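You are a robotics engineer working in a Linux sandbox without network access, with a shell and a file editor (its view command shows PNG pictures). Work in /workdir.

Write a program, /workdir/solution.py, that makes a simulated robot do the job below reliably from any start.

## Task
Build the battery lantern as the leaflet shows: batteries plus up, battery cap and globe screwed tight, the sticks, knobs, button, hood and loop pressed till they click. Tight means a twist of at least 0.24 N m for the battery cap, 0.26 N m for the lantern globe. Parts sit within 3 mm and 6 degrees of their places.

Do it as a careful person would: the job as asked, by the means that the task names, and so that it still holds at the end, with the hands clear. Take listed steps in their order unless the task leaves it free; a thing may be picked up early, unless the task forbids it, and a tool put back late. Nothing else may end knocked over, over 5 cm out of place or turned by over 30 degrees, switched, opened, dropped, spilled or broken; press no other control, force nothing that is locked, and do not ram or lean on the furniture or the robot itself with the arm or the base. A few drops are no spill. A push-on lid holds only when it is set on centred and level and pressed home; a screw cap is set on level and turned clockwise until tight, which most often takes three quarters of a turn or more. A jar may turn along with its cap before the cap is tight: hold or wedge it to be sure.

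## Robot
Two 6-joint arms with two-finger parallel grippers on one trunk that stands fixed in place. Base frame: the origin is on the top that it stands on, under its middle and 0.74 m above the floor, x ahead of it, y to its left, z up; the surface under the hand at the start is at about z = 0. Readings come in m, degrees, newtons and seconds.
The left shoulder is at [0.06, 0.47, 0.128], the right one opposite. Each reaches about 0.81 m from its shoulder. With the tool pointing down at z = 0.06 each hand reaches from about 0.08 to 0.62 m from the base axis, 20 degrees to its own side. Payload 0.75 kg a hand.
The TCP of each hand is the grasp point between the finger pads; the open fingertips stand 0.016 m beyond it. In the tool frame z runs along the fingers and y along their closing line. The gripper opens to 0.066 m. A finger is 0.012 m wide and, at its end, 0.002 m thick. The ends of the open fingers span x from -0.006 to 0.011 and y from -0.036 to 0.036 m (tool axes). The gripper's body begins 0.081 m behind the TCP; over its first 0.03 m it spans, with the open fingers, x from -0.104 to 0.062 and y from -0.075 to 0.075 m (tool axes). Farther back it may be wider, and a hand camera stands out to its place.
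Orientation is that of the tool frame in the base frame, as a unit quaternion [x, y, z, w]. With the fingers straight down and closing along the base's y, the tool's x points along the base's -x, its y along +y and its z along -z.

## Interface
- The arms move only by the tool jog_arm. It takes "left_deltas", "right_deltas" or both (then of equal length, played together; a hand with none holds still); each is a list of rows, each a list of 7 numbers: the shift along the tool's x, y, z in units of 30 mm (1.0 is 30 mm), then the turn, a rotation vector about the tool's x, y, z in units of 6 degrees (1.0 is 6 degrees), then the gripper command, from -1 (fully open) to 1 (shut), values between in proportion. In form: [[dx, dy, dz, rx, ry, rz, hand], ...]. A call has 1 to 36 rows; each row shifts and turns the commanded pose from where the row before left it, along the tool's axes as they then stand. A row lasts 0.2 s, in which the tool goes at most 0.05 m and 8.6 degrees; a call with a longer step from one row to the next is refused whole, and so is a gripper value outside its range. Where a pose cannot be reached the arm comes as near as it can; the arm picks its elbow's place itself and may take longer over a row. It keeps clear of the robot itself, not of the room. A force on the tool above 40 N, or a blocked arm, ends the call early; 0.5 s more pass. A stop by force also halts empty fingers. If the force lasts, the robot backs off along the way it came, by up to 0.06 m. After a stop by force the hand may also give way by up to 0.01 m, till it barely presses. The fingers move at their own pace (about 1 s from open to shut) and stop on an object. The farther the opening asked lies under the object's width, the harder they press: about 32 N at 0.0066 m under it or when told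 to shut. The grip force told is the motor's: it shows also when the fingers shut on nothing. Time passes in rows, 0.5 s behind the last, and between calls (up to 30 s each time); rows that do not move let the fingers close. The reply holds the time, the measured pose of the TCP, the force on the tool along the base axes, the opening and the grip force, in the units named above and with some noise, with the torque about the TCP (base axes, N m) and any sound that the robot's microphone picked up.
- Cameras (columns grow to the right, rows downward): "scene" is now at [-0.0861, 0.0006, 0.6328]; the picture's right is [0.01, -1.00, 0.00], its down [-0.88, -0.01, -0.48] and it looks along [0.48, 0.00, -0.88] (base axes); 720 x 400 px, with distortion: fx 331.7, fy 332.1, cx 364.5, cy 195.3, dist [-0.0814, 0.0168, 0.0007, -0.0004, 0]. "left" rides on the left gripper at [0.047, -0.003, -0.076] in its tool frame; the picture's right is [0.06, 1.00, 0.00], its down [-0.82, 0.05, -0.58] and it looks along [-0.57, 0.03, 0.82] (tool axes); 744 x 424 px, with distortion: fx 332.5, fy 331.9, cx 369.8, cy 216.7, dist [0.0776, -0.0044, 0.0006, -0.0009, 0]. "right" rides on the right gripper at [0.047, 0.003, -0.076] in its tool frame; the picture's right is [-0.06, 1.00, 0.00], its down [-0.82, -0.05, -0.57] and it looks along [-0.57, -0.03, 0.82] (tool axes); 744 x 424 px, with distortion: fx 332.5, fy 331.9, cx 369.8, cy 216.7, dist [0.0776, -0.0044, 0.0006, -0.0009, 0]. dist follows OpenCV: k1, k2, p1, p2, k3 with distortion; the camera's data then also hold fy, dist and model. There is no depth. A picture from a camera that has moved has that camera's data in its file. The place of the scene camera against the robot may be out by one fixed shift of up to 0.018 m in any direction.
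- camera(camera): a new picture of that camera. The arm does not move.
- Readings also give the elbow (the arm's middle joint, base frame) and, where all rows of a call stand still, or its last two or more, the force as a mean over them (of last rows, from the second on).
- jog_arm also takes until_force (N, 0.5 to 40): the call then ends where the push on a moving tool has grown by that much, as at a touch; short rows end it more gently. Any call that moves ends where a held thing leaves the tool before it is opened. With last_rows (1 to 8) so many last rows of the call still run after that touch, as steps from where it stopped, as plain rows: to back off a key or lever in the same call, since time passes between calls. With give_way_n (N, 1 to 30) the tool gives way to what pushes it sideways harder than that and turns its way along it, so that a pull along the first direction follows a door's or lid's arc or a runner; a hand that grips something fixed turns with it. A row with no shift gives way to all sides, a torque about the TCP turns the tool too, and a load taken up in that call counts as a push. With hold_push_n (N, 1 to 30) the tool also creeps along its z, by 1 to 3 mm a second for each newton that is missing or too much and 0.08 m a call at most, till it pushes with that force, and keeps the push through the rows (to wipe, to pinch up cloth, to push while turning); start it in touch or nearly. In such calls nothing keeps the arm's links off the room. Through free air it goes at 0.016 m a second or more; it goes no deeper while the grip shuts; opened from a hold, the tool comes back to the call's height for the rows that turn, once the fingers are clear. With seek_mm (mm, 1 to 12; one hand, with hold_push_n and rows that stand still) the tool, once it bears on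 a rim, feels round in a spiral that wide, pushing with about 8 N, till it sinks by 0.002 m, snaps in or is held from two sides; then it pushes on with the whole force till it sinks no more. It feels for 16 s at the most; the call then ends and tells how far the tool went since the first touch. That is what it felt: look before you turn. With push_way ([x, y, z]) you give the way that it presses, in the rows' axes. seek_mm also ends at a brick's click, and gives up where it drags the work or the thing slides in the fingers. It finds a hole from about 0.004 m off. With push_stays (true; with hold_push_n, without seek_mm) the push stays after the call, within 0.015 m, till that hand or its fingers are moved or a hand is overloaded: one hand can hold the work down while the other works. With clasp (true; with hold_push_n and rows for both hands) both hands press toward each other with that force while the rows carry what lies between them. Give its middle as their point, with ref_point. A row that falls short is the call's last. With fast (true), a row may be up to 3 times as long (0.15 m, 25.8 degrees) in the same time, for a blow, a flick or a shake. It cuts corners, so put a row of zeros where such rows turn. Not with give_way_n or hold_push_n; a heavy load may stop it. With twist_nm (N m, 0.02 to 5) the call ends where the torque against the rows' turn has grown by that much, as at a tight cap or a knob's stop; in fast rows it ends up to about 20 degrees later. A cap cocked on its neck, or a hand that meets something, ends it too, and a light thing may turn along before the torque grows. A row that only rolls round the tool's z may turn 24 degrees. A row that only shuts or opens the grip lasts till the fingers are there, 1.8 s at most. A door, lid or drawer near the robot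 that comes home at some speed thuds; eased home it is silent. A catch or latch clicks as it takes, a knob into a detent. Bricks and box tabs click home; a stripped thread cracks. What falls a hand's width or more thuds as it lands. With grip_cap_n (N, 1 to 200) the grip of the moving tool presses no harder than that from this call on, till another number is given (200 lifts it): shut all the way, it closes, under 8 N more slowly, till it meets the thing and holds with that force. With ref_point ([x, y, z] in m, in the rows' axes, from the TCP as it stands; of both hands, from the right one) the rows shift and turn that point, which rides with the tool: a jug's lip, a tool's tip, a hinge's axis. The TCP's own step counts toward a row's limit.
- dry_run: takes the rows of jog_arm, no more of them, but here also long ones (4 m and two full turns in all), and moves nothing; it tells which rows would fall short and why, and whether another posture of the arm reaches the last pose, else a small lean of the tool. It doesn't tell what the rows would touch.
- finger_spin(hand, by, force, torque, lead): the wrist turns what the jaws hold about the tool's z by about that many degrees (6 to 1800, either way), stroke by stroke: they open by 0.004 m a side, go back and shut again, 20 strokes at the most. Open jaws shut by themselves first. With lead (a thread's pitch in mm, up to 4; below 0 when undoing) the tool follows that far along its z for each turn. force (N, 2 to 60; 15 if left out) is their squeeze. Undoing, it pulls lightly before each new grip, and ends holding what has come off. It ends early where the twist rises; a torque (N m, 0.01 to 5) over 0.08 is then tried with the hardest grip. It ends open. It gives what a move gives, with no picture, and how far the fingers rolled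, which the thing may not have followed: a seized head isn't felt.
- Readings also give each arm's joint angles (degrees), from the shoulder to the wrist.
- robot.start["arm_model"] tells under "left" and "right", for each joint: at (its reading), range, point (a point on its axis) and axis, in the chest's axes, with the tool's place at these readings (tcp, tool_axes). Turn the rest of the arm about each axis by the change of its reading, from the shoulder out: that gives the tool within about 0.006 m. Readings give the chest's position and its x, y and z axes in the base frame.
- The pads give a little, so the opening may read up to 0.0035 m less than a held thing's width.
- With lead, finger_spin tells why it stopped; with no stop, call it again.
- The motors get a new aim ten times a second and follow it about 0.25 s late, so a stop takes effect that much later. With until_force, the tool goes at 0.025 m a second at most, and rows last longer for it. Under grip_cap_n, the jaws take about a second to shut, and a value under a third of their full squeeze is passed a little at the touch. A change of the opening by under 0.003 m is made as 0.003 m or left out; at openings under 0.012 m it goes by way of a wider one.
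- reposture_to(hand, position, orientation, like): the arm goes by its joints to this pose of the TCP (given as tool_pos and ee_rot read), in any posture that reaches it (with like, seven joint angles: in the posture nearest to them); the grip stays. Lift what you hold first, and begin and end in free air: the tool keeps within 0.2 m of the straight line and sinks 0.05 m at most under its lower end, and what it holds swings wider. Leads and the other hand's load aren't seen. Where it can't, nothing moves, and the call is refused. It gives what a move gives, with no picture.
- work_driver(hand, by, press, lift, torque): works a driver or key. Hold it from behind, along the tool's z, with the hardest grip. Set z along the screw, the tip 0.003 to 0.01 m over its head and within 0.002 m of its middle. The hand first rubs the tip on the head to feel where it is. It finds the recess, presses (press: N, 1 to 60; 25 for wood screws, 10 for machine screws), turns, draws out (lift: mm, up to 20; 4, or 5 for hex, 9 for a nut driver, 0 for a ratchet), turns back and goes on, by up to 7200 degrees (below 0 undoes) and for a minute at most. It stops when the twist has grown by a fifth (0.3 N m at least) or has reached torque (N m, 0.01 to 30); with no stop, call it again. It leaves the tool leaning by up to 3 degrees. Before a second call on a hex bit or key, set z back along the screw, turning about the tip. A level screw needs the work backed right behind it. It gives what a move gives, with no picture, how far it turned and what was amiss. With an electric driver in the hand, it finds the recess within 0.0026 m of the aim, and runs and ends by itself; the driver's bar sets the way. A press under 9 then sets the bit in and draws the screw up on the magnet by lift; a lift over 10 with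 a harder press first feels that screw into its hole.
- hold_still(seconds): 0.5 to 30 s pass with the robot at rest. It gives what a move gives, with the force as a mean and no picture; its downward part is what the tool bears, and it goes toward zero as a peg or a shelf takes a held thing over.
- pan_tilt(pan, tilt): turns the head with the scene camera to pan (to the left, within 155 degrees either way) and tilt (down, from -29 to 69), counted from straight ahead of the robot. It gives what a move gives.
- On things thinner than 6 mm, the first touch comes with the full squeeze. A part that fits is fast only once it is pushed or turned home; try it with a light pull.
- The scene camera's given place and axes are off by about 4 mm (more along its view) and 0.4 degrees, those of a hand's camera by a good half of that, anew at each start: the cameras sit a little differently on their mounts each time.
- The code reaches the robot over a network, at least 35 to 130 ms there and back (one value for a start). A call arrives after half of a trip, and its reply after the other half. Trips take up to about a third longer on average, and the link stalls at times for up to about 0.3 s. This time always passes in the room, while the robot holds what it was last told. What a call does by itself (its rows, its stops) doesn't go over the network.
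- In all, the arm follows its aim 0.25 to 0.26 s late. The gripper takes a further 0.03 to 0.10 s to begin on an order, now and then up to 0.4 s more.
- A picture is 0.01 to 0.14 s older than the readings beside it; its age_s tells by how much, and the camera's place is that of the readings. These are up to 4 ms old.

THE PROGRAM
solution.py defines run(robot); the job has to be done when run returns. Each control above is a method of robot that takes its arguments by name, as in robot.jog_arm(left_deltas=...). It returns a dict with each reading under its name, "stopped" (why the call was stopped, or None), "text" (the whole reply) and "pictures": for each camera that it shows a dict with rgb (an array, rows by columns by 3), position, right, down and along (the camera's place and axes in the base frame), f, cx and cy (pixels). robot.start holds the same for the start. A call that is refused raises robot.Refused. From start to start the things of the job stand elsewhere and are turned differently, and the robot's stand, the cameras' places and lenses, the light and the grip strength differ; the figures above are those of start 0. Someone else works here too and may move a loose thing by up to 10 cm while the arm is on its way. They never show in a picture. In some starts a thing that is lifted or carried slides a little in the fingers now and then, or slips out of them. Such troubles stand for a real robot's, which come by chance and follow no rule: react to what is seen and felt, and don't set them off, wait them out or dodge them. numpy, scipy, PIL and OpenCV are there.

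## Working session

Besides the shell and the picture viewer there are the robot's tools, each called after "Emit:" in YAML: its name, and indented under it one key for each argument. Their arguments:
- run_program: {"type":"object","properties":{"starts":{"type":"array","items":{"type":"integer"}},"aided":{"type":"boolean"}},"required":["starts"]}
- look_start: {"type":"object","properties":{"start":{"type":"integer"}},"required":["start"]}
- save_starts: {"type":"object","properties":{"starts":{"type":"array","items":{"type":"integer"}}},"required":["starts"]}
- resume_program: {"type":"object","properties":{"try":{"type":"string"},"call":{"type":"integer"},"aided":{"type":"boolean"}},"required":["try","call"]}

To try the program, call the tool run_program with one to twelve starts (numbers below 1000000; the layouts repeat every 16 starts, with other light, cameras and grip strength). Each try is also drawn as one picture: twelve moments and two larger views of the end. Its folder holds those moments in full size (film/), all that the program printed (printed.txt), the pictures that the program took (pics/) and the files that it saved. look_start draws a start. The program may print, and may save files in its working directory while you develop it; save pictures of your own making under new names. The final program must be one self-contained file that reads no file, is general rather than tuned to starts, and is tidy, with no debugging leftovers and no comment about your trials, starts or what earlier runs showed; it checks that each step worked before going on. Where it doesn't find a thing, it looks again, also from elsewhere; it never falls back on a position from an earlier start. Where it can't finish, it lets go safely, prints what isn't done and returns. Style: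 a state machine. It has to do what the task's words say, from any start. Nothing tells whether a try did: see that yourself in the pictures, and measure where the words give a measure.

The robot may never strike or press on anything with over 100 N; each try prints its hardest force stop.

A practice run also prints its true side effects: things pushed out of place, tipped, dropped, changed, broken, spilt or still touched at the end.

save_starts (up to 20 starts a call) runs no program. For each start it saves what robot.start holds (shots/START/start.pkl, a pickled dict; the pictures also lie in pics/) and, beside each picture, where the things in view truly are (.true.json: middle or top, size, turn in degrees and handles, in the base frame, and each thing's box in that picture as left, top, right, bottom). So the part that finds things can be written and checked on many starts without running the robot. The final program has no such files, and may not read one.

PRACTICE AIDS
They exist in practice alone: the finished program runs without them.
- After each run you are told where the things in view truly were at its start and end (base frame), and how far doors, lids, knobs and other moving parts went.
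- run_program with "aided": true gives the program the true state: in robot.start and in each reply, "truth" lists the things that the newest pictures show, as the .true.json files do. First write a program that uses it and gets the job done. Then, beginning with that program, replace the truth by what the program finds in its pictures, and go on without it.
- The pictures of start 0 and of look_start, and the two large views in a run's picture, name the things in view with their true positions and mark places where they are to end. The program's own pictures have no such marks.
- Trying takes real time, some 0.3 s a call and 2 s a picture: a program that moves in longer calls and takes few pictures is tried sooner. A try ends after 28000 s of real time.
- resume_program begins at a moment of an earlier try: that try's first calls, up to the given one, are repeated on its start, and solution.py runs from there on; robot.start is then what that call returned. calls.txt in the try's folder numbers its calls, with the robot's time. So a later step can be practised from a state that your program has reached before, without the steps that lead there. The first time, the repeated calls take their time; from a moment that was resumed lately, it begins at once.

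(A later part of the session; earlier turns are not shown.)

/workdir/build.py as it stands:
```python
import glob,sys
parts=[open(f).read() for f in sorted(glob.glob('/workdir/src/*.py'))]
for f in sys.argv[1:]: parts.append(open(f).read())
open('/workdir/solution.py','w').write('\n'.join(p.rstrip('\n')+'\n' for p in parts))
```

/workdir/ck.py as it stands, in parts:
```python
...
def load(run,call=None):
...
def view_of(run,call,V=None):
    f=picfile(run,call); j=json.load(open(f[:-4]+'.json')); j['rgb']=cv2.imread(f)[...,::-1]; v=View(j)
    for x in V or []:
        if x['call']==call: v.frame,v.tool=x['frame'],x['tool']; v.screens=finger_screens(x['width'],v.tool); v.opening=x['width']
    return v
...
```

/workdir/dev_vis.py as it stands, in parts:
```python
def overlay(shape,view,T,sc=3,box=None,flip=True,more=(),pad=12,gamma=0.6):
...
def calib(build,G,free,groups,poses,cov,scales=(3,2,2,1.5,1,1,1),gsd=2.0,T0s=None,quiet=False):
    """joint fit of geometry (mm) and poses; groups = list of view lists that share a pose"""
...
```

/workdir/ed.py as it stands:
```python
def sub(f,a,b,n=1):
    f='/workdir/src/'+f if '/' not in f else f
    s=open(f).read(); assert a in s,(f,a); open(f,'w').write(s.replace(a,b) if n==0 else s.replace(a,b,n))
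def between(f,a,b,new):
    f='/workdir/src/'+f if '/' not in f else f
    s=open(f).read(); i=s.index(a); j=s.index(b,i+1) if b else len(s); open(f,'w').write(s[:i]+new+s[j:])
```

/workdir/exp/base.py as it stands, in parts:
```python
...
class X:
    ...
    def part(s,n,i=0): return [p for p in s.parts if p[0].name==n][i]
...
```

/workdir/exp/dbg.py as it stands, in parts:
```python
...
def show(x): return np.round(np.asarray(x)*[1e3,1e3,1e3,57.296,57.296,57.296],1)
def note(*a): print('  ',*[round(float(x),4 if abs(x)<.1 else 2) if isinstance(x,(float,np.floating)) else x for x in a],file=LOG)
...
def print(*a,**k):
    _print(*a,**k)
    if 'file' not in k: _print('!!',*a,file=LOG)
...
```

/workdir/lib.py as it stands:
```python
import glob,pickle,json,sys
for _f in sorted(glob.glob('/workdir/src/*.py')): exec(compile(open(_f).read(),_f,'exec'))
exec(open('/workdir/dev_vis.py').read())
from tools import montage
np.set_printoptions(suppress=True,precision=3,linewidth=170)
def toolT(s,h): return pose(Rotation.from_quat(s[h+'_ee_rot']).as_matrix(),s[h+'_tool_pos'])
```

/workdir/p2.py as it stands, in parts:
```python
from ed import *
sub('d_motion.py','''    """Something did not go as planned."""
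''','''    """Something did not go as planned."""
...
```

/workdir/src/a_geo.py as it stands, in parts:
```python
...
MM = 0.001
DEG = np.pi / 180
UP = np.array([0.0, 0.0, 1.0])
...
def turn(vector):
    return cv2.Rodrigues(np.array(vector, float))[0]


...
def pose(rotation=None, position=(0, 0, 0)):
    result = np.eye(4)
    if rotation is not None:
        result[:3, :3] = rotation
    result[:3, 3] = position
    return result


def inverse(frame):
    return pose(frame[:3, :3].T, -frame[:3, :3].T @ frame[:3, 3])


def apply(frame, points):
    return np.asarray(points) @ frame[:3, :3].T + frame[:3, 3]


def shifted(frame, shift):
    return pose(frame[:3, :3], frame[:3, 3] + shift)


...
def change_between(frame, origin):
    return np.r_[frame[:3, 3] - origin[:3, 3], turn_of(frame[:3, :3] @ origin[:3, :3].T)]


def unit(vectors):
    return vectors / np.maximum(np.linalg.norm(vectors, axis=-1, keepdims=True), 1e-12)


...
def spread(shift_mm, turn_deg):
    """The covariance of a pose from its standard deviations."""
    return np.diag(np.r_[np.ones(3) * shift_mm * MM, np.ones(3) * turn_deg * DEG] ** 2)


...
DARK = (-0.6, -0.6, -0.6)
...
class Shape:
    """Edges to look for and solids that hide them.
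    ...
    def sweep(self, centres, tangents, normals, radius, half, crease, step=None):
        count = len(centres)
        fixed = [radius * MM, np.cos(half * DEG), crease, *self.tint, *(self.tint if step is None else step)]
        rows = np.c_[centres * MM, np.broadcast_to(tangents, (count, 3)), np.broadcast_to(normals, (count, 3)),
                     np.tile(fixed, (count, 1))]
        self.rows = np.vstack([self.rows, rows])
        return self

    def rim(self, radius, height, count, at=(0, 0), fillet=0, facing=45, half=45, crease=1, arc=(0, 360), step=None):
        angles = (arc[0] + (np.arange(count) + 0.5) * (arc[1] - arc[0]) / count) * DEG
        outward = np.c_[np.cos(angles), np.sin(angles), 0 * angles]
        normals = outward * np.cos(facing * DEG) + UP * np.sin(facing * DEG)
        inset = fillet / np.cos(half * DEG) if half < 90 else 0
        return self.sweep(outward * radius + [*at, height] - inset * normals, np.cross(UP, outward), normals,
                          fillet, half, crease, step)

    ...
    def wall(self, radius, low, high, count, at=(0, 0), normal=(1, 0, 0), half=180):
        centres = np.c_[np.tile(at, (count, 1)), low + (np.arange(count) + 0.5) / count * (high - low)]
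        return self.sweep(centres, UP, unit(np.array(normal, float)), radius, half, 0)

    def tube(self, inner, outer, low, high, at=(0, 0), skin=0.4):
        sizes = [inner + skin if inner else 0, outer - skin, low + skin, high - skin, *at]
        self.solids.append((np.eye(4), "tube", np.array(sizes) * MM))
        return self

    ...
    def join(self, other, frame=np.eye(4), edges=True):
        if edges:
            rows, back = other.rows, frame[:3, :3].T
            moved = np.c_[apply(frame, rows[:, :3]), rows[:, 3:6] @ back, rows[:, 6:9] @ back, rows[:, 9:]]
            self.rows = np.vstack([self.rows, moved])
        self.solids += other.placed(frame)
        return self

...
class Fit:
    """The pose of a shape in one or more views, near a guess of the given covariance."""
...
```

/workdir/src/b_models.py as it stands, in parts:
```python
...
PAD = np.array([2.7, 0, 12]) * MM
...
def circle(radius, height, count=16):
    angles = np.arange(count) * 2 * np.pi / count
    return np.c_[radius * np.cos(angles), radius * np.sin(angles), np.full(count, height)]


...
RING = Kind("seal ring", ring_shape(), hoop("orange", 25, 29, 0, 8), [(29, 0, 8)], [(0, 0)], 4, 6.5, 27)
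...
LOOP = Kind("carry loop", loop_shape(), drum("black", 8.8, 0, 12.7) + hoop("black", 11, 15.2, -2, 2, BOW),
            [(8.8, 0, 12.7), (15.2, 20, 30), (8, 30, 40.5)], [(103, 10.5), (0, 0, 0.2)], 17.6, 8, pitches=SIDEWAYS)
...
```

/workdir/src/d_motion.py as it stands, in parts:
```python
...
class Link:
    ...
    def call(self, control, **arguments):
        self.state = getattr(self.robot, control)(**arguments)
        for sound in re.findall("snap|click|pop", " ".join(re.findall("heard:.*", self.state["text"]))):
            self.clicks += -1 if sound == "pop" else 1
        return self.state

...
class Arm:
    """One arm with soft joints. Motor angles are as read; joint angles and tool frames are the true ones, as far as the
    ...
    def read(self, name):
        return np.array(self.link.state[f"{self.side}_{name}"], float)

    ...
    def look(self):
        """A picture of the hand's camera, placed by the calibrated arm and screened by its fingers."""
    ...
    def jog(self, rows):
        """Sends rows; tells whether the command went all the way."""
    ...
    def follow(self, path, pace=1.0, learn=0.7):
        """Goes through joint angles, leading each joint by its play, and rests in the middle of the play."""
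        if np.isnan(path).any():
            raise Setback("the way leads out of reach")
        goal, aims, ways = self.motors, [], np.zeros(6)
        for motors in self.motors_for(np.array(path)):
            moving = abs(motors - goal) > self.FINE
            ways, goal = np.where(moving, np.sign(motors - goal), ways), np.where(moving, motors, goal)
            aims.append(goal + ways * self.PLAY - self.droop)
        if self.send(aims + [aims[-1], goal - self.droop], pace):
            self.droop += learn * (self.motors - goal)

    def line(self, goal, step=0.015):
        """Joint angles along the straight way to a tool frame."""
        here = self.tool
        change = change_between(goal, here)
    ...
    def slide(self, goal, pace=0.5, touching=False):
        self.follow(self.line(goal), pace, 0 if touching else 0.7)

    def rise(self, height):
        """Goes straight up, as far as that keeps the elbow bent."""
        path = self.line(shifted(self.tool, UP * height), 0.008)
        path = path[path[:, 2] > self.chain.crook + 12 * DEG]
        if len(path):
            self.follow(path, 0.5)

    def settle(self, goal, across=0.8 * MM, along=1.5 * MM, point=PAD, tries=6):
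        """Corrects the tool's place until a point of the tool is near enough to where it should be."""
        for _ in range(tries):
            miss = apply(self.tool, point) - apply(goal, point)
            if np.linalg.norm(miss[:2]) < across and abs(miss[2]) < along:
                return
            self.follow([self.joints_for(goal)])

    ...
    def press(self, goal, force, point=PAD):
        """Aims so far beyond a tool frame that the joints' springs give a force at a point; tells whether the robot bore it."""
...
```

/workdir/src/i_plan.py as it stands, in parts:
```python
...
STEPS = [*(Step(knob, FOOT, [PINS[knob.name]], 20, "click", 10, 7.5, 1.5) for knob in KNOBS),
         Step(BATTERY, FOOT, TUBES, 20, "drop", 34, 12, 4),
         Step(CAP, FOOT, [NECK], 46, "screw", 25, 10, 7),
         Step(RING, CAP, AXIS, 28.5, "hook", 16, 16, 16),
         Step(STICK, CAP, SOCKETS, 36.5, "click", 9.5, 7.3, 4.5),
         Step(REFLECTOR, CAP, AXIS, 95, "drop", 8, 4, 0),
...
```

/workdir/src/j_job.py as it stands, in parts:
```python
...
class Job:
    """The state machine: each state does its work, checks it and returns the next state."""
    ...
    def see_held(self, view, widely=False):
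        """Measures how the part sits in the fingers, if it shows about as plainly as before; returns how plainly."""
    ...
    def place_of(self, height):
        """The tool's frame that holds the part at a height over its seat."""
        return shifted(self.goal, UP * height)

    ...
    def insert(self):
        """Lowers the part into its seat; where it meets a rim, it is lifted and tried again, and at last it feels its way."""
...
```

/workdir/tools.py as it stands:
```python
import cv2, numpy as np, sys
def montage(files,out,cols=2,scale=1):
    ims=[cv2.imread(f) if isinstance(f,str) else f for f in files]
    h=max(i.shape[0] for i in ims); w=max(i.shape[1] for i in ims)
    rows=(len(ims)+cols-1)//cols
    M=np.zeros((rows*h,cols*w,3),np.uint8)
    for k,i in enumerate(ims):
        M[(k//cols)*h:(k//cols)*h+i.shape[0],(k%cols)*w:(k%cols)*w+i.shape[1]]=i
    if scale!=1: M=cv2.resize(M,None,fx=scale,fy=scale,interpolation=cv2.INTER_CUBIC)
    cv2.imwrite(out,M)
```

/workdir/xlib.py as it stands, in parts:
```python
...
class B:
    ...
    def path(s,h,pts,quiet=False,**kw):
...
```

View /workdir/tmp/m.png

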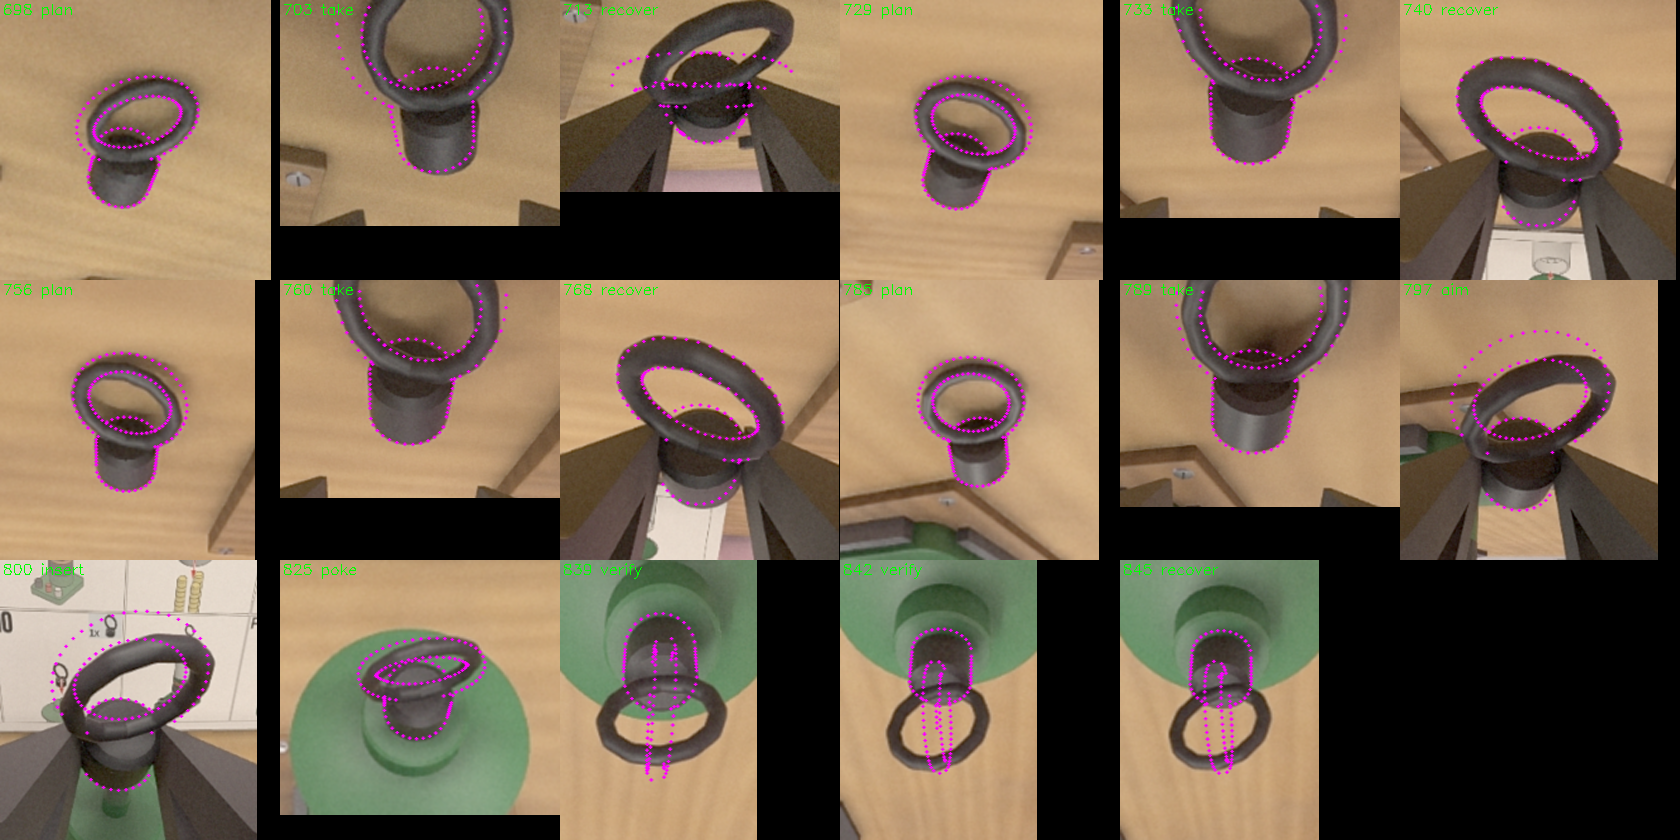

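```bash
cd /workdir && grep -n "at grasp\|over seat\|t=.*take\|>>.*jog" runs/026_start42/log.txt | grep -v dry | cut -c1-170 | tail -32; sed -n '/^51[0-9] t=.*plan led/,/^558/p' runs/026_start42/log.txt | cut -c1-150 | head -60
```

```text
164:180 t=297 cpu=55 take battery
170:   at grasp [-1.5  0.1 -0.1  0.3  0.  -0.2] [ 0.02  0.3  -0.29  0.66  0.72 -0.34]
180:   over seat [ 0.3  0.6 37.7  0.   0.  -0.1] [-0.06  1.37 -0.96  0.65  0.9  -0.21]
207:223 t=353 cpu=62 take battery
212:   at grasp [ 0.7 -0.1 -0.   0.1 -0.   0. ] [ 0.04  0.19 -0.26 -0.02  0.32 -0.  ]
228:   over seat [ 0.5 -0.5 39.7 -0.2 -0.1  0.2] [-0.11  1.39 -0.97  0.65  0.97 -0.29]
259:273 t=426 cpu=69 take battery
265:   at grasp [ 0.4  0.5 -0.1  0.1  0.   0.2] [ 0.11 -0.41 -0.19  0.57  0.74 -0.47]
275:   over seat [-0.9  1.9 34.9  0.5  0.1  0.1] [-0.03  1.17 -0.6   0.76  0.99 -0.21]
305:321 t=490 cpu=75 take battery cap
313:   at grasp [ 0.1 -0.8  0.4  0.   0.   0.2] [ 0.14  0.09  0.37 -0.79 -0.22  0.24]
323:   over seat [ 0.1 -0.4 29.9 -0.1  0.1  0.1] [-0.01  0.26  0.25  0.01 -0.01 -0.09]
364:395 t=665 cpu=84 take seal ring
369:   at grasp [-0.5 -0.2  0.4 -0.   0.3  0. ] [-0.33 -0.07  0.02  0.6  -0.23 -0.79]
390:427 t=710 cpu=90 take led stick
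396:   at grasp [ 0.8 -0.   0.3  0.  -0.1 -0. ] [-0.15  0.14 -0.12  0.46  0.7  -0.51]
406:   over seat [-0.7  1.  14.3  0.1  0.1  0. ] [-0.03  1.13 -0.85  0.66  0.94 -0.25]
411:   over seat [ 0.2  0.2 15.2 -0.1 -0.2  0.1] [-0.06  1.04 -0.99  0.66  1.21 -0.29]
417:   over seat [-0.   0.4 14.6 -0.   0.   0. ] [-0.07  0.82 -0.77  0.66  1.1  -0.29]
429:   >> 466 jog_arm heard: snap
443:477 t=778 cpu=97 take led stick
448:   at grasp [ 0.3  0.4  1.1 -0.1 -0.1  0.1] [-0.23  0.07 -0.15  0.28  0.58 -0.35]
458:   over seat [ 1.4 -1.3 16.  -0.3 -0.3  0.1] [-0.23  1.25 -1.2   0.82  0.78 -0.53]
472:   >> 505 jog_arm heard: snap
476:   >> 507 jog_arm left hand out of reach, approached as far as the arm can: row 1 (row 1: the arm can't take that pose from this posture; short by 0.0 m and 3.0 degre
487:516 t=836 cpu=107 take led stick
493:   at grasp [-0.2 -0.1  1.   0.2 -0.1  0. ] [ 0.67  1.    3.2  -1.06 -4.04  1.25]
503:   over seat [ 1.2  0.3 14.1 -0.1 -0.2  0. ] [ 0.16 -6.83 16.92  0.   -9.76  0.04]
509:   over seat [-0.8  2.2 12.2  0.5  0.1 -0.1] [  0.17  -6.46  17.88  -0.03 -10.24   0.14]
516:   over seat [ 0.  -1.2 14.2 -0.3 -0.1 -0.1] [  0.08  -7.22  17.58   0.06 -10.19   0.15]
519:   >> 555 jog_arm the left tool went since the first touch: [-0.0049, 0.0023, -0.0026]
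548:   >> 590 jog_arm stopped in row 3 (left hand): the force on the tool passed its limit at 41 N (the readings are from after the stop); the commanded pose is now the m
515 t=836 cpu=106 plan led stick
   plan left pitch -10.0 cost 2.15 at [0.41 0.27 0.04] False None
516 t=836 cpu=107 take led stick
   [pic 520 ]
   hover 0.99 89 [ 0.2 -0.  -0.1 -0.1 -0.  -0.8] [407.27 272.82   9.14]
      v [-0.5 -0.5 11.1] [ 0.5 -0.2 -0.8]
      v [ 0.9 -1.1  0.9] [-0.9 -0.9  0.2]
      v [1.5 0.1 0.6] [-0.5 -0.2 -0.2]
   at grasp [-0.2 -0.1  1.   0.2 -0.1  0. ] [ 0.67  1.    3.2  -1.06 -4.04  1.25]
   width 0.0105
526 t=850 cpu=107 review led stick
   [pic 527 ]
   held 0.83 68 [-0.8  0.4  0.2 -0.  -0.7  2.2] 0.0105
527 t=850 cpu=107 aim led stick
   [pic 531 ]
   held 0.79 70 [-0.2  0.  -0.2 -0.  -1.3  0.2] 0.0105
   seat 0.58 478 [ 1.   0.7  0.1 -0.   0.2  0.2] [0.09 0.06 0.22]
531 t=861 cpu=113 insert led stick
   over seat [ 1.2  0.3 14.1 -0.1 -0.2  0. ] [ 0.16 -6.83 16.92  0.   -9.76  0.04]
      v [ 0.5 -1.8  6.5] [ 0.3  1.6 -0.3]
      v [ 0.8 -1.2  2. ] [ 2.  -3.   2.8]
      v [-0.1 -0.   2. ] [-1.5  3.5 -1.1]
      v [ 1.  -1.1  0.9] [-0.1 -0.2  4.1]
   set on False [ 1.  -1.1  7.4  0.1 -0.1  0. ] [-0.1 -0.2  4.1]
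   over seat [-0.8  2.2 12.2  0.5  0.1 -0.1] [  0.17  -6.46  17.88  -0.03 -10.24   0.14]
      v [ 1.  -2.1  3.8] [ 0.1 -1.  -0.3]
      v [ 0.8 -1.7  1.5] [ 2.3 -4.4  2. ]
      v [ 0.2 -0.   1.9] [-0.5 -0.1 -0.1]
      v [ 0.3 -0.4  2. ] [ 1.6 -1.4  0.7]
      v [-0.7  1.1  3.9] [-1.8  3.2 -2.3]
   set on False [-0.7  1.1 10.4  0.   0.  -0.1] [-1.8  3.2 -2.3]
   over seat [ 0.  -1.2 14.2 -0.3 -0.1 -0.1] [  0.08  -7.22  17.58   0.06 -10.19   0.15]
      v [-0.3 -0.3  4.9] [-1.   4.3 -0.7]
      v [ 1.2 -3.5  1.7] [ 0.6 -2.4  5.5]
   >> 555 jog_arm the left tool went since the first touch: [-0.0049, 0.0023, -0.0026]
      v [-4.4 -0.3  2.8] [0.3 2.5 1.2]
      v [-4.1 -0.7  2.7] [0.2 2.2 7.7]
      v [-3.5 -1.7  2.5] [ 1.2 -0.2 10.8]
   set on True [-3.5 -1.7  5.5 -0.4  0.  -0.2] [ 1.2 -0.2 10.8]
558 t=910 cpu=113 push led stick
```

```bash
cd /workdir && sed -n '455,487p' runs/026_start42/log.txt | cut -c1-260; cat > t40.py <<'E'
from ck import *
CK,V=pickle.load(open('runs/026_start42/ck.pkl','rb'))
for c in sorted(CK):
    if 480<c<530:
        d=pickle.loads(CK[c]); a=d['arms'][0]; print(c,d['state'],a['aim']/DEG,a['droop']/DEG)
E
python t40.py; grep -h "out of reach" runs/026_*/log.txt | cut -c1-230
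```

```text
   held 0.77 55 [ 0.1  0.  -0.2 -0.  -0.1 -0.5] 0.0104
   seat 0.59 514 [ 0.9  0.9 -0.2 -0.3  0.4  0.4] [0.07 0.07 0.22]
489 t=799 cpu=102 insert led stick
   over seat [ 1.4 -1.3 16.  -0.3 -0.3  0.1] [-0.23  1.25 -1.2   0.82  0.78 -0.53]
      v [-2.3  1.4  6.2] [-0.3  0.9 -0.7]
      v [-0.3  0.3  3.4] [-1.1  1.9 -0.5]
      v [ 0.4 -0.1  1.6] [-0.4  0.3  0.7]
      v [ 0.2 -0.5  3. ] [ 0.3 -1.3  1. ]
      v [-0.   0.2  3.5] [-2.3  3.5 -0.6]
      v [ 0.2 -0.3  1.4] [-1.5  1.7  0. ]
      v [ 0.3 -1.   0.6] [-0.3  1.4  0.2]
      v [ 0.2 -0.8  3.8] [-0.8 -0.1  3.2]
      v [ 0.2 -0.9  3.7] [-0.4  0.1  3.2]
      v [ 0.2 -0.8  3.6] [ 0.8 -1.1  5.4]
   set on False [ 0.2 -0.8  6.6 -0.3 -0.1  0.2] [ 0.8 -1.1  5.4]
503 t=816 cpu=102 push led stick
   push 7 [-1.2  2.   4.1  0.4  0.2  0. ] [-0.4  1.2 11.5]
   >> 505 jog_arm heard: snap
   push 12 [-1.4  2.4  0.8  0.6  0.3  0. ] [ 0.  -1.2 16.9]
   eased [-1.3  2.8  0.9  0.8  0.3  0. ] [-0.5 -2.1  9.8]
506 t=820 cpu=102 release led stick
   >> 507 jog_arm left hand out of reach, approached as far as the arm can: row 1 (row 1: the arm can't take that pose from this posture; short by 0.0 m and 3.0 degrees)
508 t=824 cpu=102 verify led stick
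   [pic 510 ]
   seat 0.64 803 [ 0.6  1.2 -0.4 -0.5  0.4  0.7] [0.05 0.06 0.16]
   measured 0.98 89 [ 0.  -0.4  2.8 -1.9 -0.4  0.7]
510 t=825 cpu=103 choose led stick
510 t=825 cpu=103 survey led stick
512 t=831 cpu=104 inspect led stick
   [pic 515 ]
515 t=836 cpu=106 plan led stick
   plan left pitch -10.0 cost 2.15 at [0.41 0.27 0.04] False None
516 t=836 cpu=107 take led stick
484 review [-35.226  22.19   80.486  -1.503  85.673   4.198] [-0.169  0.077  0.095  0.255  0.481 -0.333]
485 aim [-35.226  22.19   80.486  -1.503  85.673   4.198] [-0.169  0.077  0.095  0.255  0.481 -0.333]
489 insert [ -58.867   37.805   41.957   -6.248   87.211 -159.854] [-0.223  1.713 -1.554  0.624  1.128 -0.482]
503 push [ -58.439   37.626   47.504   -6.92    82.981 -159.245] [-0.211  0.33  -1.154  0.581  0.608 -0.386]
506 release [ -58.503   38.75    48.662   -6.576   83.444 -159.295] [-0.211  0.33  -1.154  0.581  0.608 -0.386]
508 verify [ -58.653   39.072   39.124   -6.159   89.838 -160.057] [ 0.002 -0.946  6.204 -0.055 -3.831  0.443]
510 survey [ -58.653   39.072   39.124   -6.159   89.838 -160.057] [ 0.002 -0.946  6.204 -0.055 -3.831  0.443]
512 inspect [ 11.824 -21.081 103.236  -1.794  95.661  10.984] [ 2.054 -0.675  5.621 -0.89  -4.182  2.292]
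515 plan [-33.454  -1.215 107.018   1.345  62.887 -15.113] [ 1.023  0.433  4.078 -0.994 -4.073  1.436]
516 take [-33.454  -1.215 107.018   1.345  62.887 -15.113] [ 1.023  0.433  4.078 -0.994 -4.073  1.436]
526 review [-30.374   3.416 103.245  -0.686  62.22   -1.375] [ 0.712  0.65   3.709 -1.108 -4.146  1.277]
527 aim [-30.374   3.416 103.245  -0.686  62.22   -1.375] [ 0.712  0.65   3.709 -1.108 -4.146  1.277]
   >> 264 jog_arm left hand out of reach, approached as far as the arm can: row 2 (row 2: the arm would meet the robot's body; short by 0.006 m and 7.0 degrees)
!! Setback in hook: the way leads out of reach
   >> 507 jog_arm left hand out of reach, approached as far as the arm can: row 1 (row 1: the arm can't take that pose from this posture; short by 0.0 m and 3.0 degrees)
```

```bash
cd /workdir && cat > p3.py <<'E'
from ed import *
sub('d_motion.py','''            self.droop += learn * (self.motors - goal)
''','''            self.droop += learn * (self.motors - goal)
            if abs(self.droop - self.DROOP).max() > 2.5 * DEG:
                note("rebased", self.droop / DEG)
                self.aim, self.droop = self.aim + self.droop - self.DROOP, self.DROOP.copy()
''')
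E
python p3.py; cat > exp/x2.py <<'E'
RESUME=('/workdir/runs/026_start37/ck.pkl',392)
RING.width,RING.aside,RING.level=0.058,0,0.0055
STEPS[5].fastening,STEPS[5].home,STEPS[5].proud='drop',0.008,0.0015
_open=Arm.open_to
def open_to(self,w):
    if w==0:
        for x in (0.060,0.057,0.054,0.050):
            _open(self,x); self.jog([[0]*6+[self.grip]]*3); note('asked',x,self.width,self.read('finger_force')); self.look()
        _open(self,0.066); self.grip=1.0
        self.link.call('jog_arm',**{self.side+'_deltas':[[0]*6+[1]]},grip_cap_n=3); self.jog([[0]*6+[1]]*5); note('capped',self.width,self.read('finger_force')); self.look()
    else: _open(self,w)
Arm.open_to=open_to
STOP=lambda job,state: state.__name__ in('choose','recover')
E
python build.py exp/dbg.py exp/x2.py
```

```text
(no output)
```

Emit:
resume_program:
  try: "026_start37"
  call: 392

```text
start 37: the program ran to its end; ended at 696 s after 25 calls; force stops 0; side effects: none; picture: runs/027_start37/film.png
truly, at the start (base frame, m): battery middle [0.415, 0.051, 0.025], turned 173.0 degrees; battery middle [0.48, 0.325, 0.025], turned 12.0 degrees; battery middle [0.416, 0.285, 0.007], turned -90.0 degrees; seal ring middle [0.262, -0.261, 0.004], turned 144.0 degrees; reflector cap middle [0.111, -0.337, 0.01], turned 63.0 degrees; battery cap middle [0.104, -0.02, 0.023], turned 133.0 degrees; led stick middle [0.357, 0.318, 0.044], turned -90.0 degrees; led stick middle [0.357, 0.27, 0.044], turned -90.0 degrees; led stick middle [0.357, 0.222, 0.044], turned -90.0 degrees; lantern globe middle [0.342, -0.124, 0.028], turned 67.0 degrees; lantern hood middle [0.107, -0.118, 0.019], turned 93.0 degrees; carry loop middle [0.223, 0.358, 0.006], turned -4.0 degrees;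 black knob middle [0.249, 0.27, 0.008], turned -12.0 degrees; red button middle [0.142, 0.081, 0.008], turned 125.0 degrees; white knob middle [0.144, 0.287, 0.008], turned 96.0 degrees; lantern foot middle [0.265, 0.02, 0.03], turned -90.0 degrees
truly, at the end (base frame, m): battery middle [0.274, 0.007, 0.045], turned -163.0 degrees; battery middle [0.296, 0.021, 0.045], turned -173.0 degrees; battery middle [0.273, 0.033, 0.045], turned -93.0 degrees; seal ring middle [0.263, -0.262, 0.004], turned 146.0 degrees; reflector cap middle [0.111, -0.337, 0.01], turned 63.0 degrees; battery cap middle [0.281, 0.02, 0.069], turned 132.0 degrees; led stick middle [0.357, 0.318, 0.044], turned -90.0 degrees; led stick middle [0.357, 0.27, 0.044], turned -90.0 degrees; led stick middle [0.357, 0.222, 0.044], turned -90.0 degrees; lantern globe middle [0.342, -0.124, 0.028], turned 67.0 degrees; lantern hood middle [0.107, -0.118, 0.019], turned 93.0 degrees; carry loop middle [0.223, 0.358, 0.006], turned -4.0 degrees; black knob middle [0.224, 0.047, 0.028], turned -11.0 degrees; red button middle [0.225, 0.019, 0.028], turned 117.0 degrees; white knob middle [0.225, -0.009, 0.028], turned 108.0 degrees; wire loop middle [0.239, 0.576, 0.024], turned -90.0 degrees
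Setback in take: the fingers missed the seal ring
```

```bash
cd /workdir && cat runs/027_start37/log.txt | cut -c1-150; ls runs/027_start37/pics/*.png | tail; python - <<'E'
import cv2,glob,sys
sys.path.insert(0,'/workdir')
from tools import montage
fs=sorted(glob.glob('/workdir/runs/027_start37/pics/*right.png'))[-5:]
montage([cv2.imread(f)[:330,170:570] for f in fs],'/workdir/tmp/m.png',5,0.8)
E
```

```text
392 t=670 cpu=2 plan seal ring
   plan right pitch 0.0 cost 4.82 at [ 0.27 -0.26  0.  ] False None
393 t=670 cpu=2 take seal ring
   [pic 396 ]
   hover 0.94 184 [ 0.1  0.5 -0.1  0.1 -0.3  0.8] [ 266.7  -257.13    0.37]
      v [-0.8 -0.6  4.7] [-0.1 -0.4  0. ]
      v [0.5 1.  0.1] [ 0.8  0.8 -0.1]
   at grasp [ 0.4 -0.5  0.2 -0.   0.1  0.1] [ 0.18  0.06 -0.23  0.33 -0.09 -0.04]
   asked 0.06 0.06 0.0
   [pic 402 ]
   asked 0.057 0.0573 0.7
   [pic 405 ]
   asked 0.054 0.0533 0.9
   [pic 408 ]
   asked 0.05 0.0502 1.1
   [pic 411 ]
   capped 0.0304 2.6
   [pic 415 ]
   width 0.0304
!! Setback in take: the fingers missed the seal ring
417 t=696 cpu=3 recover seal ring
runs/027_start37/pics/439_right.png
runs/027_start37/pics/443_right.png
runs/027_start37/pics/450_right.png
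runs/027_start37/pics/453_right.png
runs/027_start37/pics/456_right.png
runs/027_start37/pics/459_right.png
runs/027_start37/pics/463_right.png
```

View /workdir/tmp/m.png

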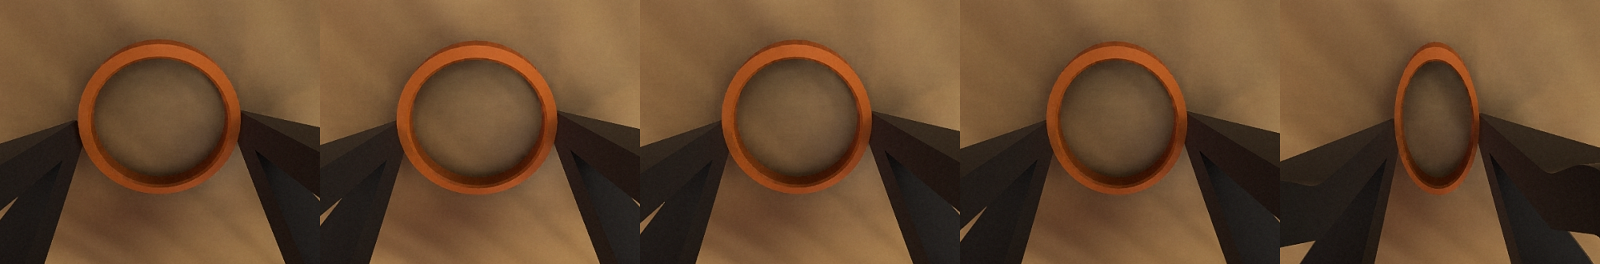

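```bash
cd /workdir && cat > exp/x2.py <<'E'
RESUME=('/workdir/runs/026_start37/ck.pkl',406)
def hook(self):
    arm, middle = self.arm, self.held[:3, 3]
    def st(t):
        v=arm.look(); h=self.held; self.sharpness=0; self.see_held(v); note(t, show(change_between(arm.tool @ h, self.goal @ h)), arm.read('force')); self.held=h
    ring = self.place_of(self.step.clear) @ self.held
    away = unit((ring[:3, 3] - apply(self.goal, PAD)) * [1, 1, 0]); note('away',away)
    tool = pose(turn(np.cross(UP, away) * 6 * DEG) @ ring[:3, :3], ring[:3, 3]) @ inverse(self.held)
    arm.slide(shifted(tool, UP * 8 * MM + away * 2 * MM))
    arm.settle(shifted(tool, UP * 8 * MM + away * 2 * MM), point=middle); st('a')
    arm.slide(shifted(tool, -UP * 2 * MM + away * 2 * MM), touching=True); st('b')
    for sink in (3 * MM, 4 * MM):
        arm.press(shifted(tool, -UP * sink), -2 * UP - 1.5 * away, middle); st('c')
    arm.open_to(0.012); arm.look(); note(arm.width,arm.read('force'))
    arm.rise(0.03); arm.look()
    raise SystemExit
Job.hook=hook
E
python build.py exp/dbg.py exp/x2.py
```

```text
(no output)
```

Emit:
resume_program:
  try: "026_start37"
  call: 406

```text
start 37: the program ran to its end; ended at 703 s after 18 calls; force stops 0; side effects: none; picture: runs/028_start37/film.png
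truly, at the start (base frame, m): battery middle [0.415, 0.051, 0.025], turned 173.0 degrees; battery middle [0.48, 0.325, 0.025], turned 12.0 degrees; battery middle [0.416, 0.285, 0.007], turned -90.0 degrees; seal ring middle [0.262, -0.261, 0.004], turned 144.0 degrees; reflector cap middle [0.111, -0.337, 0.01], turned 63.0 degrees; battery cap middle [0.104, -0.02, 0.023], turned 133.0 degrees; led stick middle [0.357, 0.318, 0.044], turned -90.0 degrees; led stick middle [0.357, 0.27, 0.044], turned -90.0 degrees; led stick middle [0.357, 0.222, 0.044], turned -90.0 degrees; lantern globe middle [0.342, -0.124, 0.028], turned 67.0 degrees; lantern hood middle [0.107, -0.118, 0.019], turned 93.0 degrees; carry loop middle [0.223, 0.358, 0.006], turned -4.0 degrees; black knob middle [0.249, 0.27, 0.008], turned -12.0 degrees; red button middle [0.142, 0.081, 0.008], turned 125.0 degrees; white knob middle [0.144, 0.287, 0.008], turned 96.0 degrees; lantern foot middle [0.265, 0.02, 0.03], turned -90.0 degrees
truly, at the end (base frame, m): seal ring middle [0.284, 0.021, 0.09], turned 178.0 degrees; reflector cap middle [0.111, -0.337, 0.01], turned 63.0 degrees; battery cap middle [0.28, 0.019, 0.069], turned 130.0 degrees; led stick middle [0.357, 0.318, 0.044], turned -90.0 degrees; led stick middle [0.357, 0.27, 0.044], turned -90.0 degrees; led stick middle [0.357, 0.222, 0.044], turned -90.0 degrees; lantern globe middle [0.342, -0.124, 0.028], turned 67.0 degrees; lantern hood middle [0.107, -0.118, 0.019], turned 93.0 degrees; carry loop middle [0.223, 0.358, 0.006], turned -4.0 degrees; black knob middle [0.224, 0.047, 0.028], turned -12.0 degrees; red button middle [0.224, 0.019, 0.028], turned 116.0 degrees; white knob middle [0.224, -0.009, 0.028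], turned 107.0 degrees; lantern foot middle [0.264, 0.019, 0.03], turned -90.0 degrees; wire loop middle [0.291, 0.531, 0.024], turned -90.0 degrees; wire loop middle [0.291, 0.574, 0.024], turned -90.0 degrees; wire loop middle [0.239, 0.576, 0.024], turned -90.0 degrees
```

```bash
cd /workdir && cat runs/028_start37/log.txt | grep -v pic | cut -c1-150; python - <<'E'
import cv2,glob,sys,numpy as np
sys.path.insert(0,'/workdir')
from tools import montage
fs=sorted(glob.glob('/workdir/runs/028_start37/pics/*right.png'))[-6:]
montage([(255*(cv2.imread(f)[20:270,140:440]/255.)**0.6).astype(np.uint8) for f in fs],'/workdir/tmp/m.png',3,1.5)
E
```

```text
406 t=687 cpu=1 hook seal ring
   away [0.98 0.17 0.  ]
   held 0.9 88 [-0.   0.   0.   0.1  0.3  0.5] 0.0034
   a [ 1.2  1.4 23.9 -0.8  6.1 -0. ] [ 0.3 -1.1 -1.1]
   held 0.9 87 [-0.1 -0.   0.   0.1  0.1  0.7] 0.0034
   b [ 2.7  1.1 14.  -0.9  5.6 -0. ] [0.7 3.4 2.8]
   held 0.76 87 [ 0.1 -0.1 -0.7  0.3  0.5  1.1] 0.0034
   c [-1.5  0.2 10.5 -1.1  6.1  0.1] [1.8 1.3 2.5]
   held 0.77 87 [-0.  -0.1 -0.8  0.3 -0.1  1.7] 0.0034
   c [-1.5  0.1 10.4 -1.3  6.1  0.1] [2.5 0.4 3.1]
   0.0125 [ 0.3 -2.   4.3]
```

View /workdir/tmp/m.png

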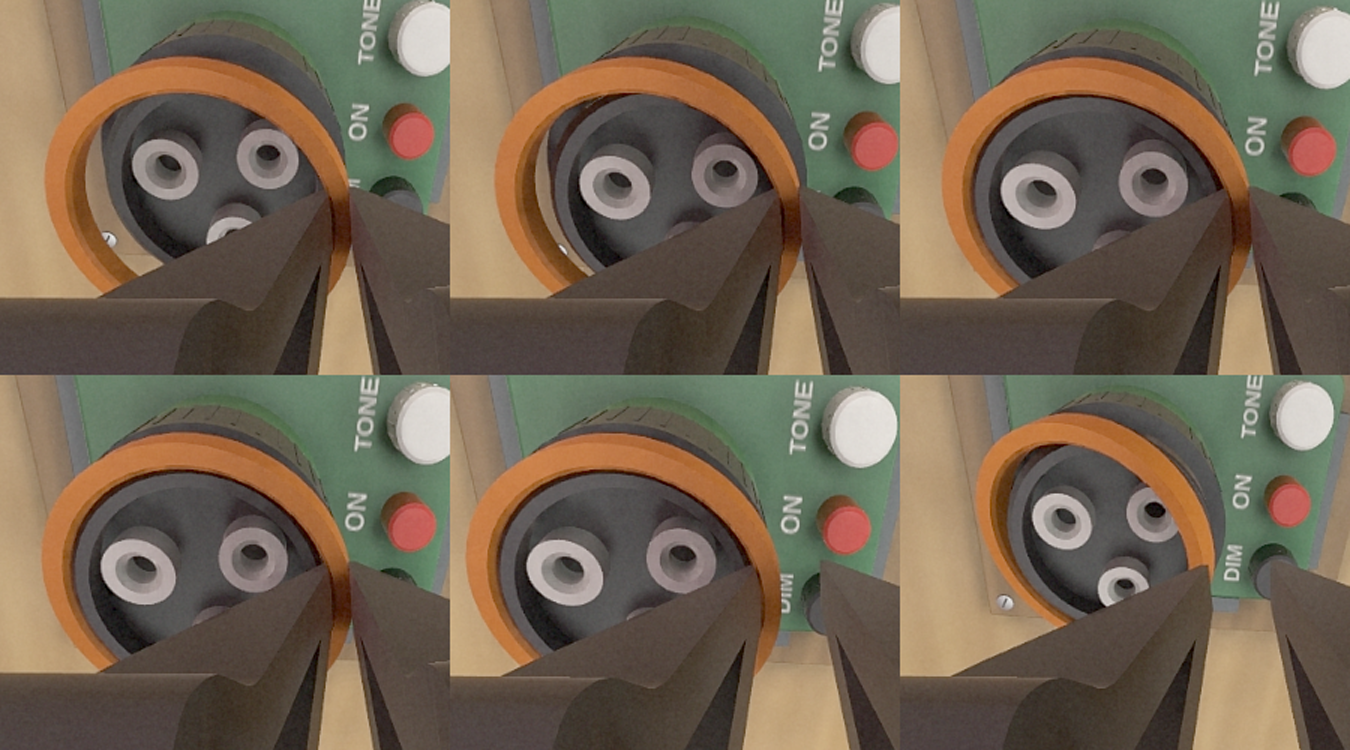

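```bash
cd /workdir && cat > t41.py <<'E'
from ck import *
run='026_start39'; ims=[]; groups=[]; poses=[]
for c in [698, 703, 713, 729, 733, 740, 756, 760, 768, 785, 789, 797, 800, 825, 839, 842, 845]:
    job,V=load(run,c-1 if c in(713,) else c); v=view_of(run,c,V)
    T=v.tool@job.held if job.held is not None else job.part.frame if job.state in('take','plan') else job.seat
    rolls=range(-30,31,15) if c<830 else range(0,180,15)
    fits=[Fit(LOOP.shape,v,T@pose(turn(UP*a*DEG)),spread([3,3,1.5],6),search=s) for a in rolls for s in (0,15)]
    f=max(fits,key=lambda f:f.quality); F=f.frame
    print(c,job.state,round(f.quality,2),f.count,'tilt',round(np.arccos(F[2,2])/DEG,1),'roll',round(np.arcsin(F[2,1])/DEG,1),'z',round(F[2,3]*1e3,1),show(change_between(F,T)))
    groups.append(v); poses.append(F)
    ims.append(overlay(LOOP.shape,v,F,sc=200,pad=20,flip=False))
montage(ims,'tmp/m.png',6)
def build(G):
    bow = Shape(DARK).rim(G['R'], 0, 48, fillet=G['r'], half=180, crease=0).tube(11, 15.2, -1.3, 1.3)
    return (Shape(DARK).rim(G['b'], 0, 30, facing=-45, fillet=0.4, crease=0).wall(G['b'], 1, 11.7, 8).rim(G['b'], G['h'], 30, fillet=0.6, crease=0)
            .tube(0, 8.8, 0, 12.7).join(bow, pose(turn([0, np.pi / 2, 0]), [0, 0, G['c'] * MM])))
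calib(build,dict(R=13.1,r=2.1,b=8.8,h=12.7,c=25.2),['R','r','h','c'],groups,poses,spread([3,3,1.5],6))
E
python t41.py
```

```text
698 plan 0.75 129 tilt 103.7 roll 11.4 z 10.6 [ 3.9   2.58 -1.2  -2.78 -4.17 -4.63]
703 take 0.62 95 tilt 106.5 roll 1.4 z 12.0 [ 1.17  1.88  0.24  7.56 -2.42  0.54]
713 review 0.34 115 tilt 104.4 roll 12.2 z 43.5 [ -2.16  -0.55  -1.25 -11.9   -0.69  -3.61]
729 plan 0.74 130 tilt 106.0 roll -11.6 z 10.5 [ 0.49 -0.02 -0.22  0.71 -0.06  0.43]
733 take 0.84 87 tilt 104.7 roll -17.9 z 11.4 [-2.34  0.77  0.71  7.09 -0.12  5.93]
740 recover 0.71 103 tilt 101.5 roll -16.2 z 47.1 [-0.06  0.91  1.11  0.15 -2.08  2.06]
756 plan 0.82 129 tilt 101.9 roll -17.2 z 10.0 [ 0.79  0.16 -0.81  7.53  5.28  3.99]
760 take 0.81 88 tilt 105.8 roll -16.7 z 11.6 [-1.91  0.15  0.72  7.23  1.5   4.78]
768 recover 0.75 105 tilt 100.4 roll -18.9 z 46.2 [-1.39  1.1   1.34  2.09 -1.25  3.06]
785 plan 0.72 129 tilt 109.9 roll 3.1 z 11.3 [-0.14 -0.26 -0.08 -0.21  0.33 -0.07]
789 take 0.81 90 tilt 109.3 roll 10.7 z 12.1 [ 0.46  2.33  0.79  3.05  7.24 -6.33]
797 aim 0.5 112 tilt 106.1 roll 16.9 z 44.0 [-0.75 -0.02 -0.56  7.97  6.14 -9.07]
800 insert 0.45 107 tilt 3.2 roll 3.0 z 213.4 [-0.1   0.21  0.11  2.16 -1.52 13.86]
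825 poke 0.87 128 tilt 0.8 roll 0.8 z 191.8 [ 0.38  0.09 -1.68  0.75  0.24  9.87]
839 verify 0.83 130 tilt 0.8 roll 0.7 z 191.5 [  0.1   -2.72  -2.04   0.73   0.5  100.19]
842 verify 0.82 128 tilt 2.6 roll -0.8 z 193.5 [ -0.4   -1.13   0.02   1.73  -2.47 103.98]
845 recover 0.84 128 tilt 2.5 roll -0.7 z 193.2 [ -0.34  -1.27  -0.27   1.7   -2.35 103.24]
R=12.74(0.04), r=2.12(0.02), h=12.21(0.15), c=25.53(0.14) q [0.26 0.65 0.9  0.98]
```

View /workdir/tmp/m.png

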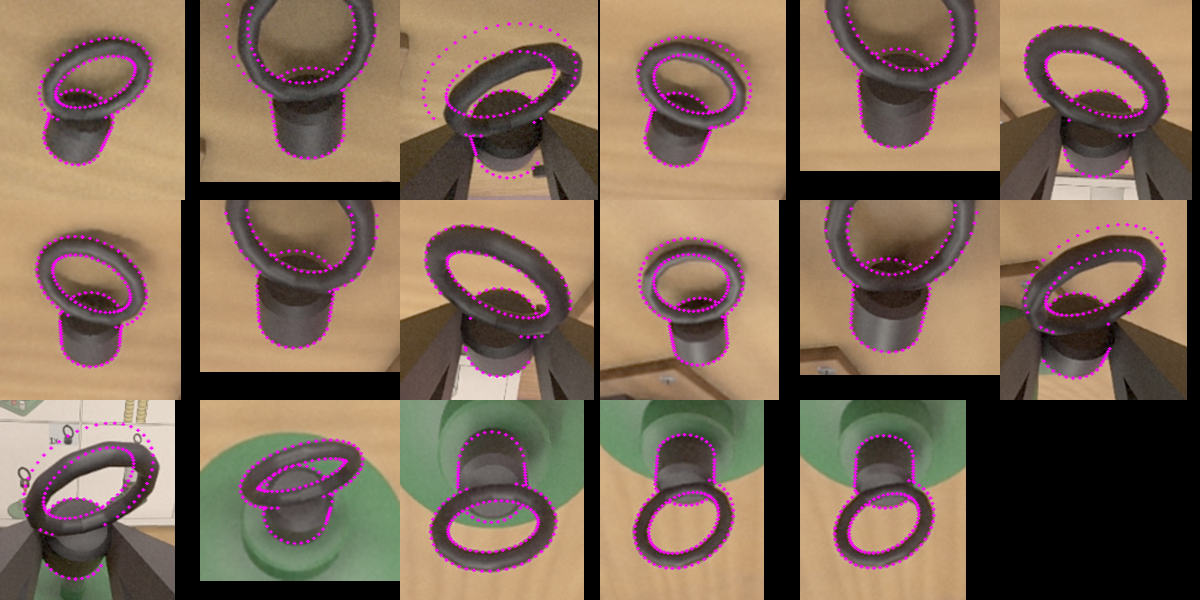

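```bash
cd /workdir && cat >> t41.py <<'E'
def build2(off):
  def b(G):
    s=Shape(DARK).rim(G['b'], 0, 30, facing=-45, fillet=0.4, crease=0).wall(G['b'], 1, 11.7, 8).rim(G['b'], G['h'], 30, fillet=0.6, crease=0).tube(0, 8.8, 0, 12.3)
    bow=Shape(DARK).tube(11, 14.6, -1.3, 1.3)
    P=apply(pose(turn(UP*off*DEG)),circle(G['R'],0,12))
    for a,c in zip(P,np.roll(P,1,0)):
        bow.sweep(a+np.array([.125,.375,.625,.875])[:,None]*(c-a),unit(c-a),UP,G['r'],180,0)
    return s.join(bow, pose(turn([0, np.pi / 2, 0]), [0, 0, G['c'] * MM]))
  return b
good=[i for i in range(17) if i not in(2,11,12)]
for off in (0,15):
    G,P=calib(build2(off),dict(R=13,r=2.1,b=8.8,h=12.3,c=25.5),['R','r','h','c'],[groups[i] for i in good],[poses[i] for i in good],spread([3,3,1.5],8),scales=(4,3,3,2,2,1.5,1,1,1))
    for F in P: print('  ',round(np.arccos(F[2,2])/DEG,1),round(np.arcsin(F[2,1])/DEG,1),round(F[2,3]*1e3,1),end=';')
    print()
    sh=build2(off)(G); ims=[]
    for i in (2,11,12):
        v=groups[i]; T=poses[i]; pads=apply(v.tool,PAD)
        fits=[Fit(sh,v,pose(turn(v.tool[:3,1]*t*DEG),pads)@shifted(T,-pads)@pose(turn(UP*a*DEG)),spread(2,6),search=s) for a in range(-30,31,15) for t in range(-30,31,10) for s in (0,15)]
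        f=max(fits,key=lambda f:f.quality); F=f.frame
        print(i,round(f.quality,2),f.count,'tilt',round(np.arccos(F[2,2])/DEG,1),'roll',round(np.arcsin(F[2,1])/DEG,1),'z',round(F[2,3]*1e3,1),apply(inverse(F),pads)*1e3)
        ims.append(overlay(sh,v,F,sc=300,pad=20,flip=False))
    montage(ims,f'tmp/m{off}.png',3)
E
python t41.py | tail -12
```

```text
845 recover 0.84 128 tilt 2.5 roll -0.7 z 193.2 [ -0.34  -1.27  -0.27   1.7   -2.35 103.24]
R=12.74(0.04), r=2.12(0.02), h=12.21(0.15), c=25.53(0.14) q [0.26 0.65 0.9  0.98]
R=12.99(0.04), r=2.11(0.01), h=11.90(0.14), c=25.57(0.14) q [0.65 0.82 0.87 0.98]
   104.1 9.1 10.3;   107.2 3.2 11.4;   101.1 -14.7 10.4;   101.6 -15.6 11.1;   100.2 -15.9 47.4;   101.0 -15.2 10.5;   101.7 -15.4 11.1;   99.2 -18.3 46.5;   108.0 4.6 12.2;   105.3 8.1 11.7;   1.1 0.9 192.8;   0.5 0.1 193.4;   1.1 -0.3 194.3;   0.9 -0.2 194.2;
2 0.55 117 tilt 95.2 roll 20.0 z 41.2 [-1.39   1.692  5.76 ]
11 0.84 120 tilt 100.0 roll 18.2 z 43.9 [-1.156  0.372  6.314]
12 0.87 121 tilt 10.6 roll 1.1 z 214.9 [-1.241  0.436  6.442]
R=13.02(0.04), r=2.14(0.02), h=11.95(0.13), c=25.61(0.14) q [0.65 0.76 0.78 0.98]
   104.1 9.3 10.3;   107.8 3.0 11.4;   104.1 -11.0 11.0;   101.8 -15.7 11.2;   100.4 -15.6 47.3;   101.0 -15.4 10.5;   101.8 -16.0 11.2;   99.2 -18.4 46.5;   108.1 4.5 11.8;   106.2 8.0 11.8;   1.0 0.8 192.9;   0.6 0.3 193.3;   1.4 -0.4 194.1;   1.1 -0.3 194.1;
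2 0.53 118 tilt 94.8 roll 20.9 z 41.3 [-0.996  2.52   5.849]
11 0.78 121 tilt 100.1 roll 17.9 z 43.8 [-1.308  0.507  6.672]
12 0.72 121 tilt 10.5 roll 1.3 z 214.7 [-1.398  0.545  6.73 ]
```

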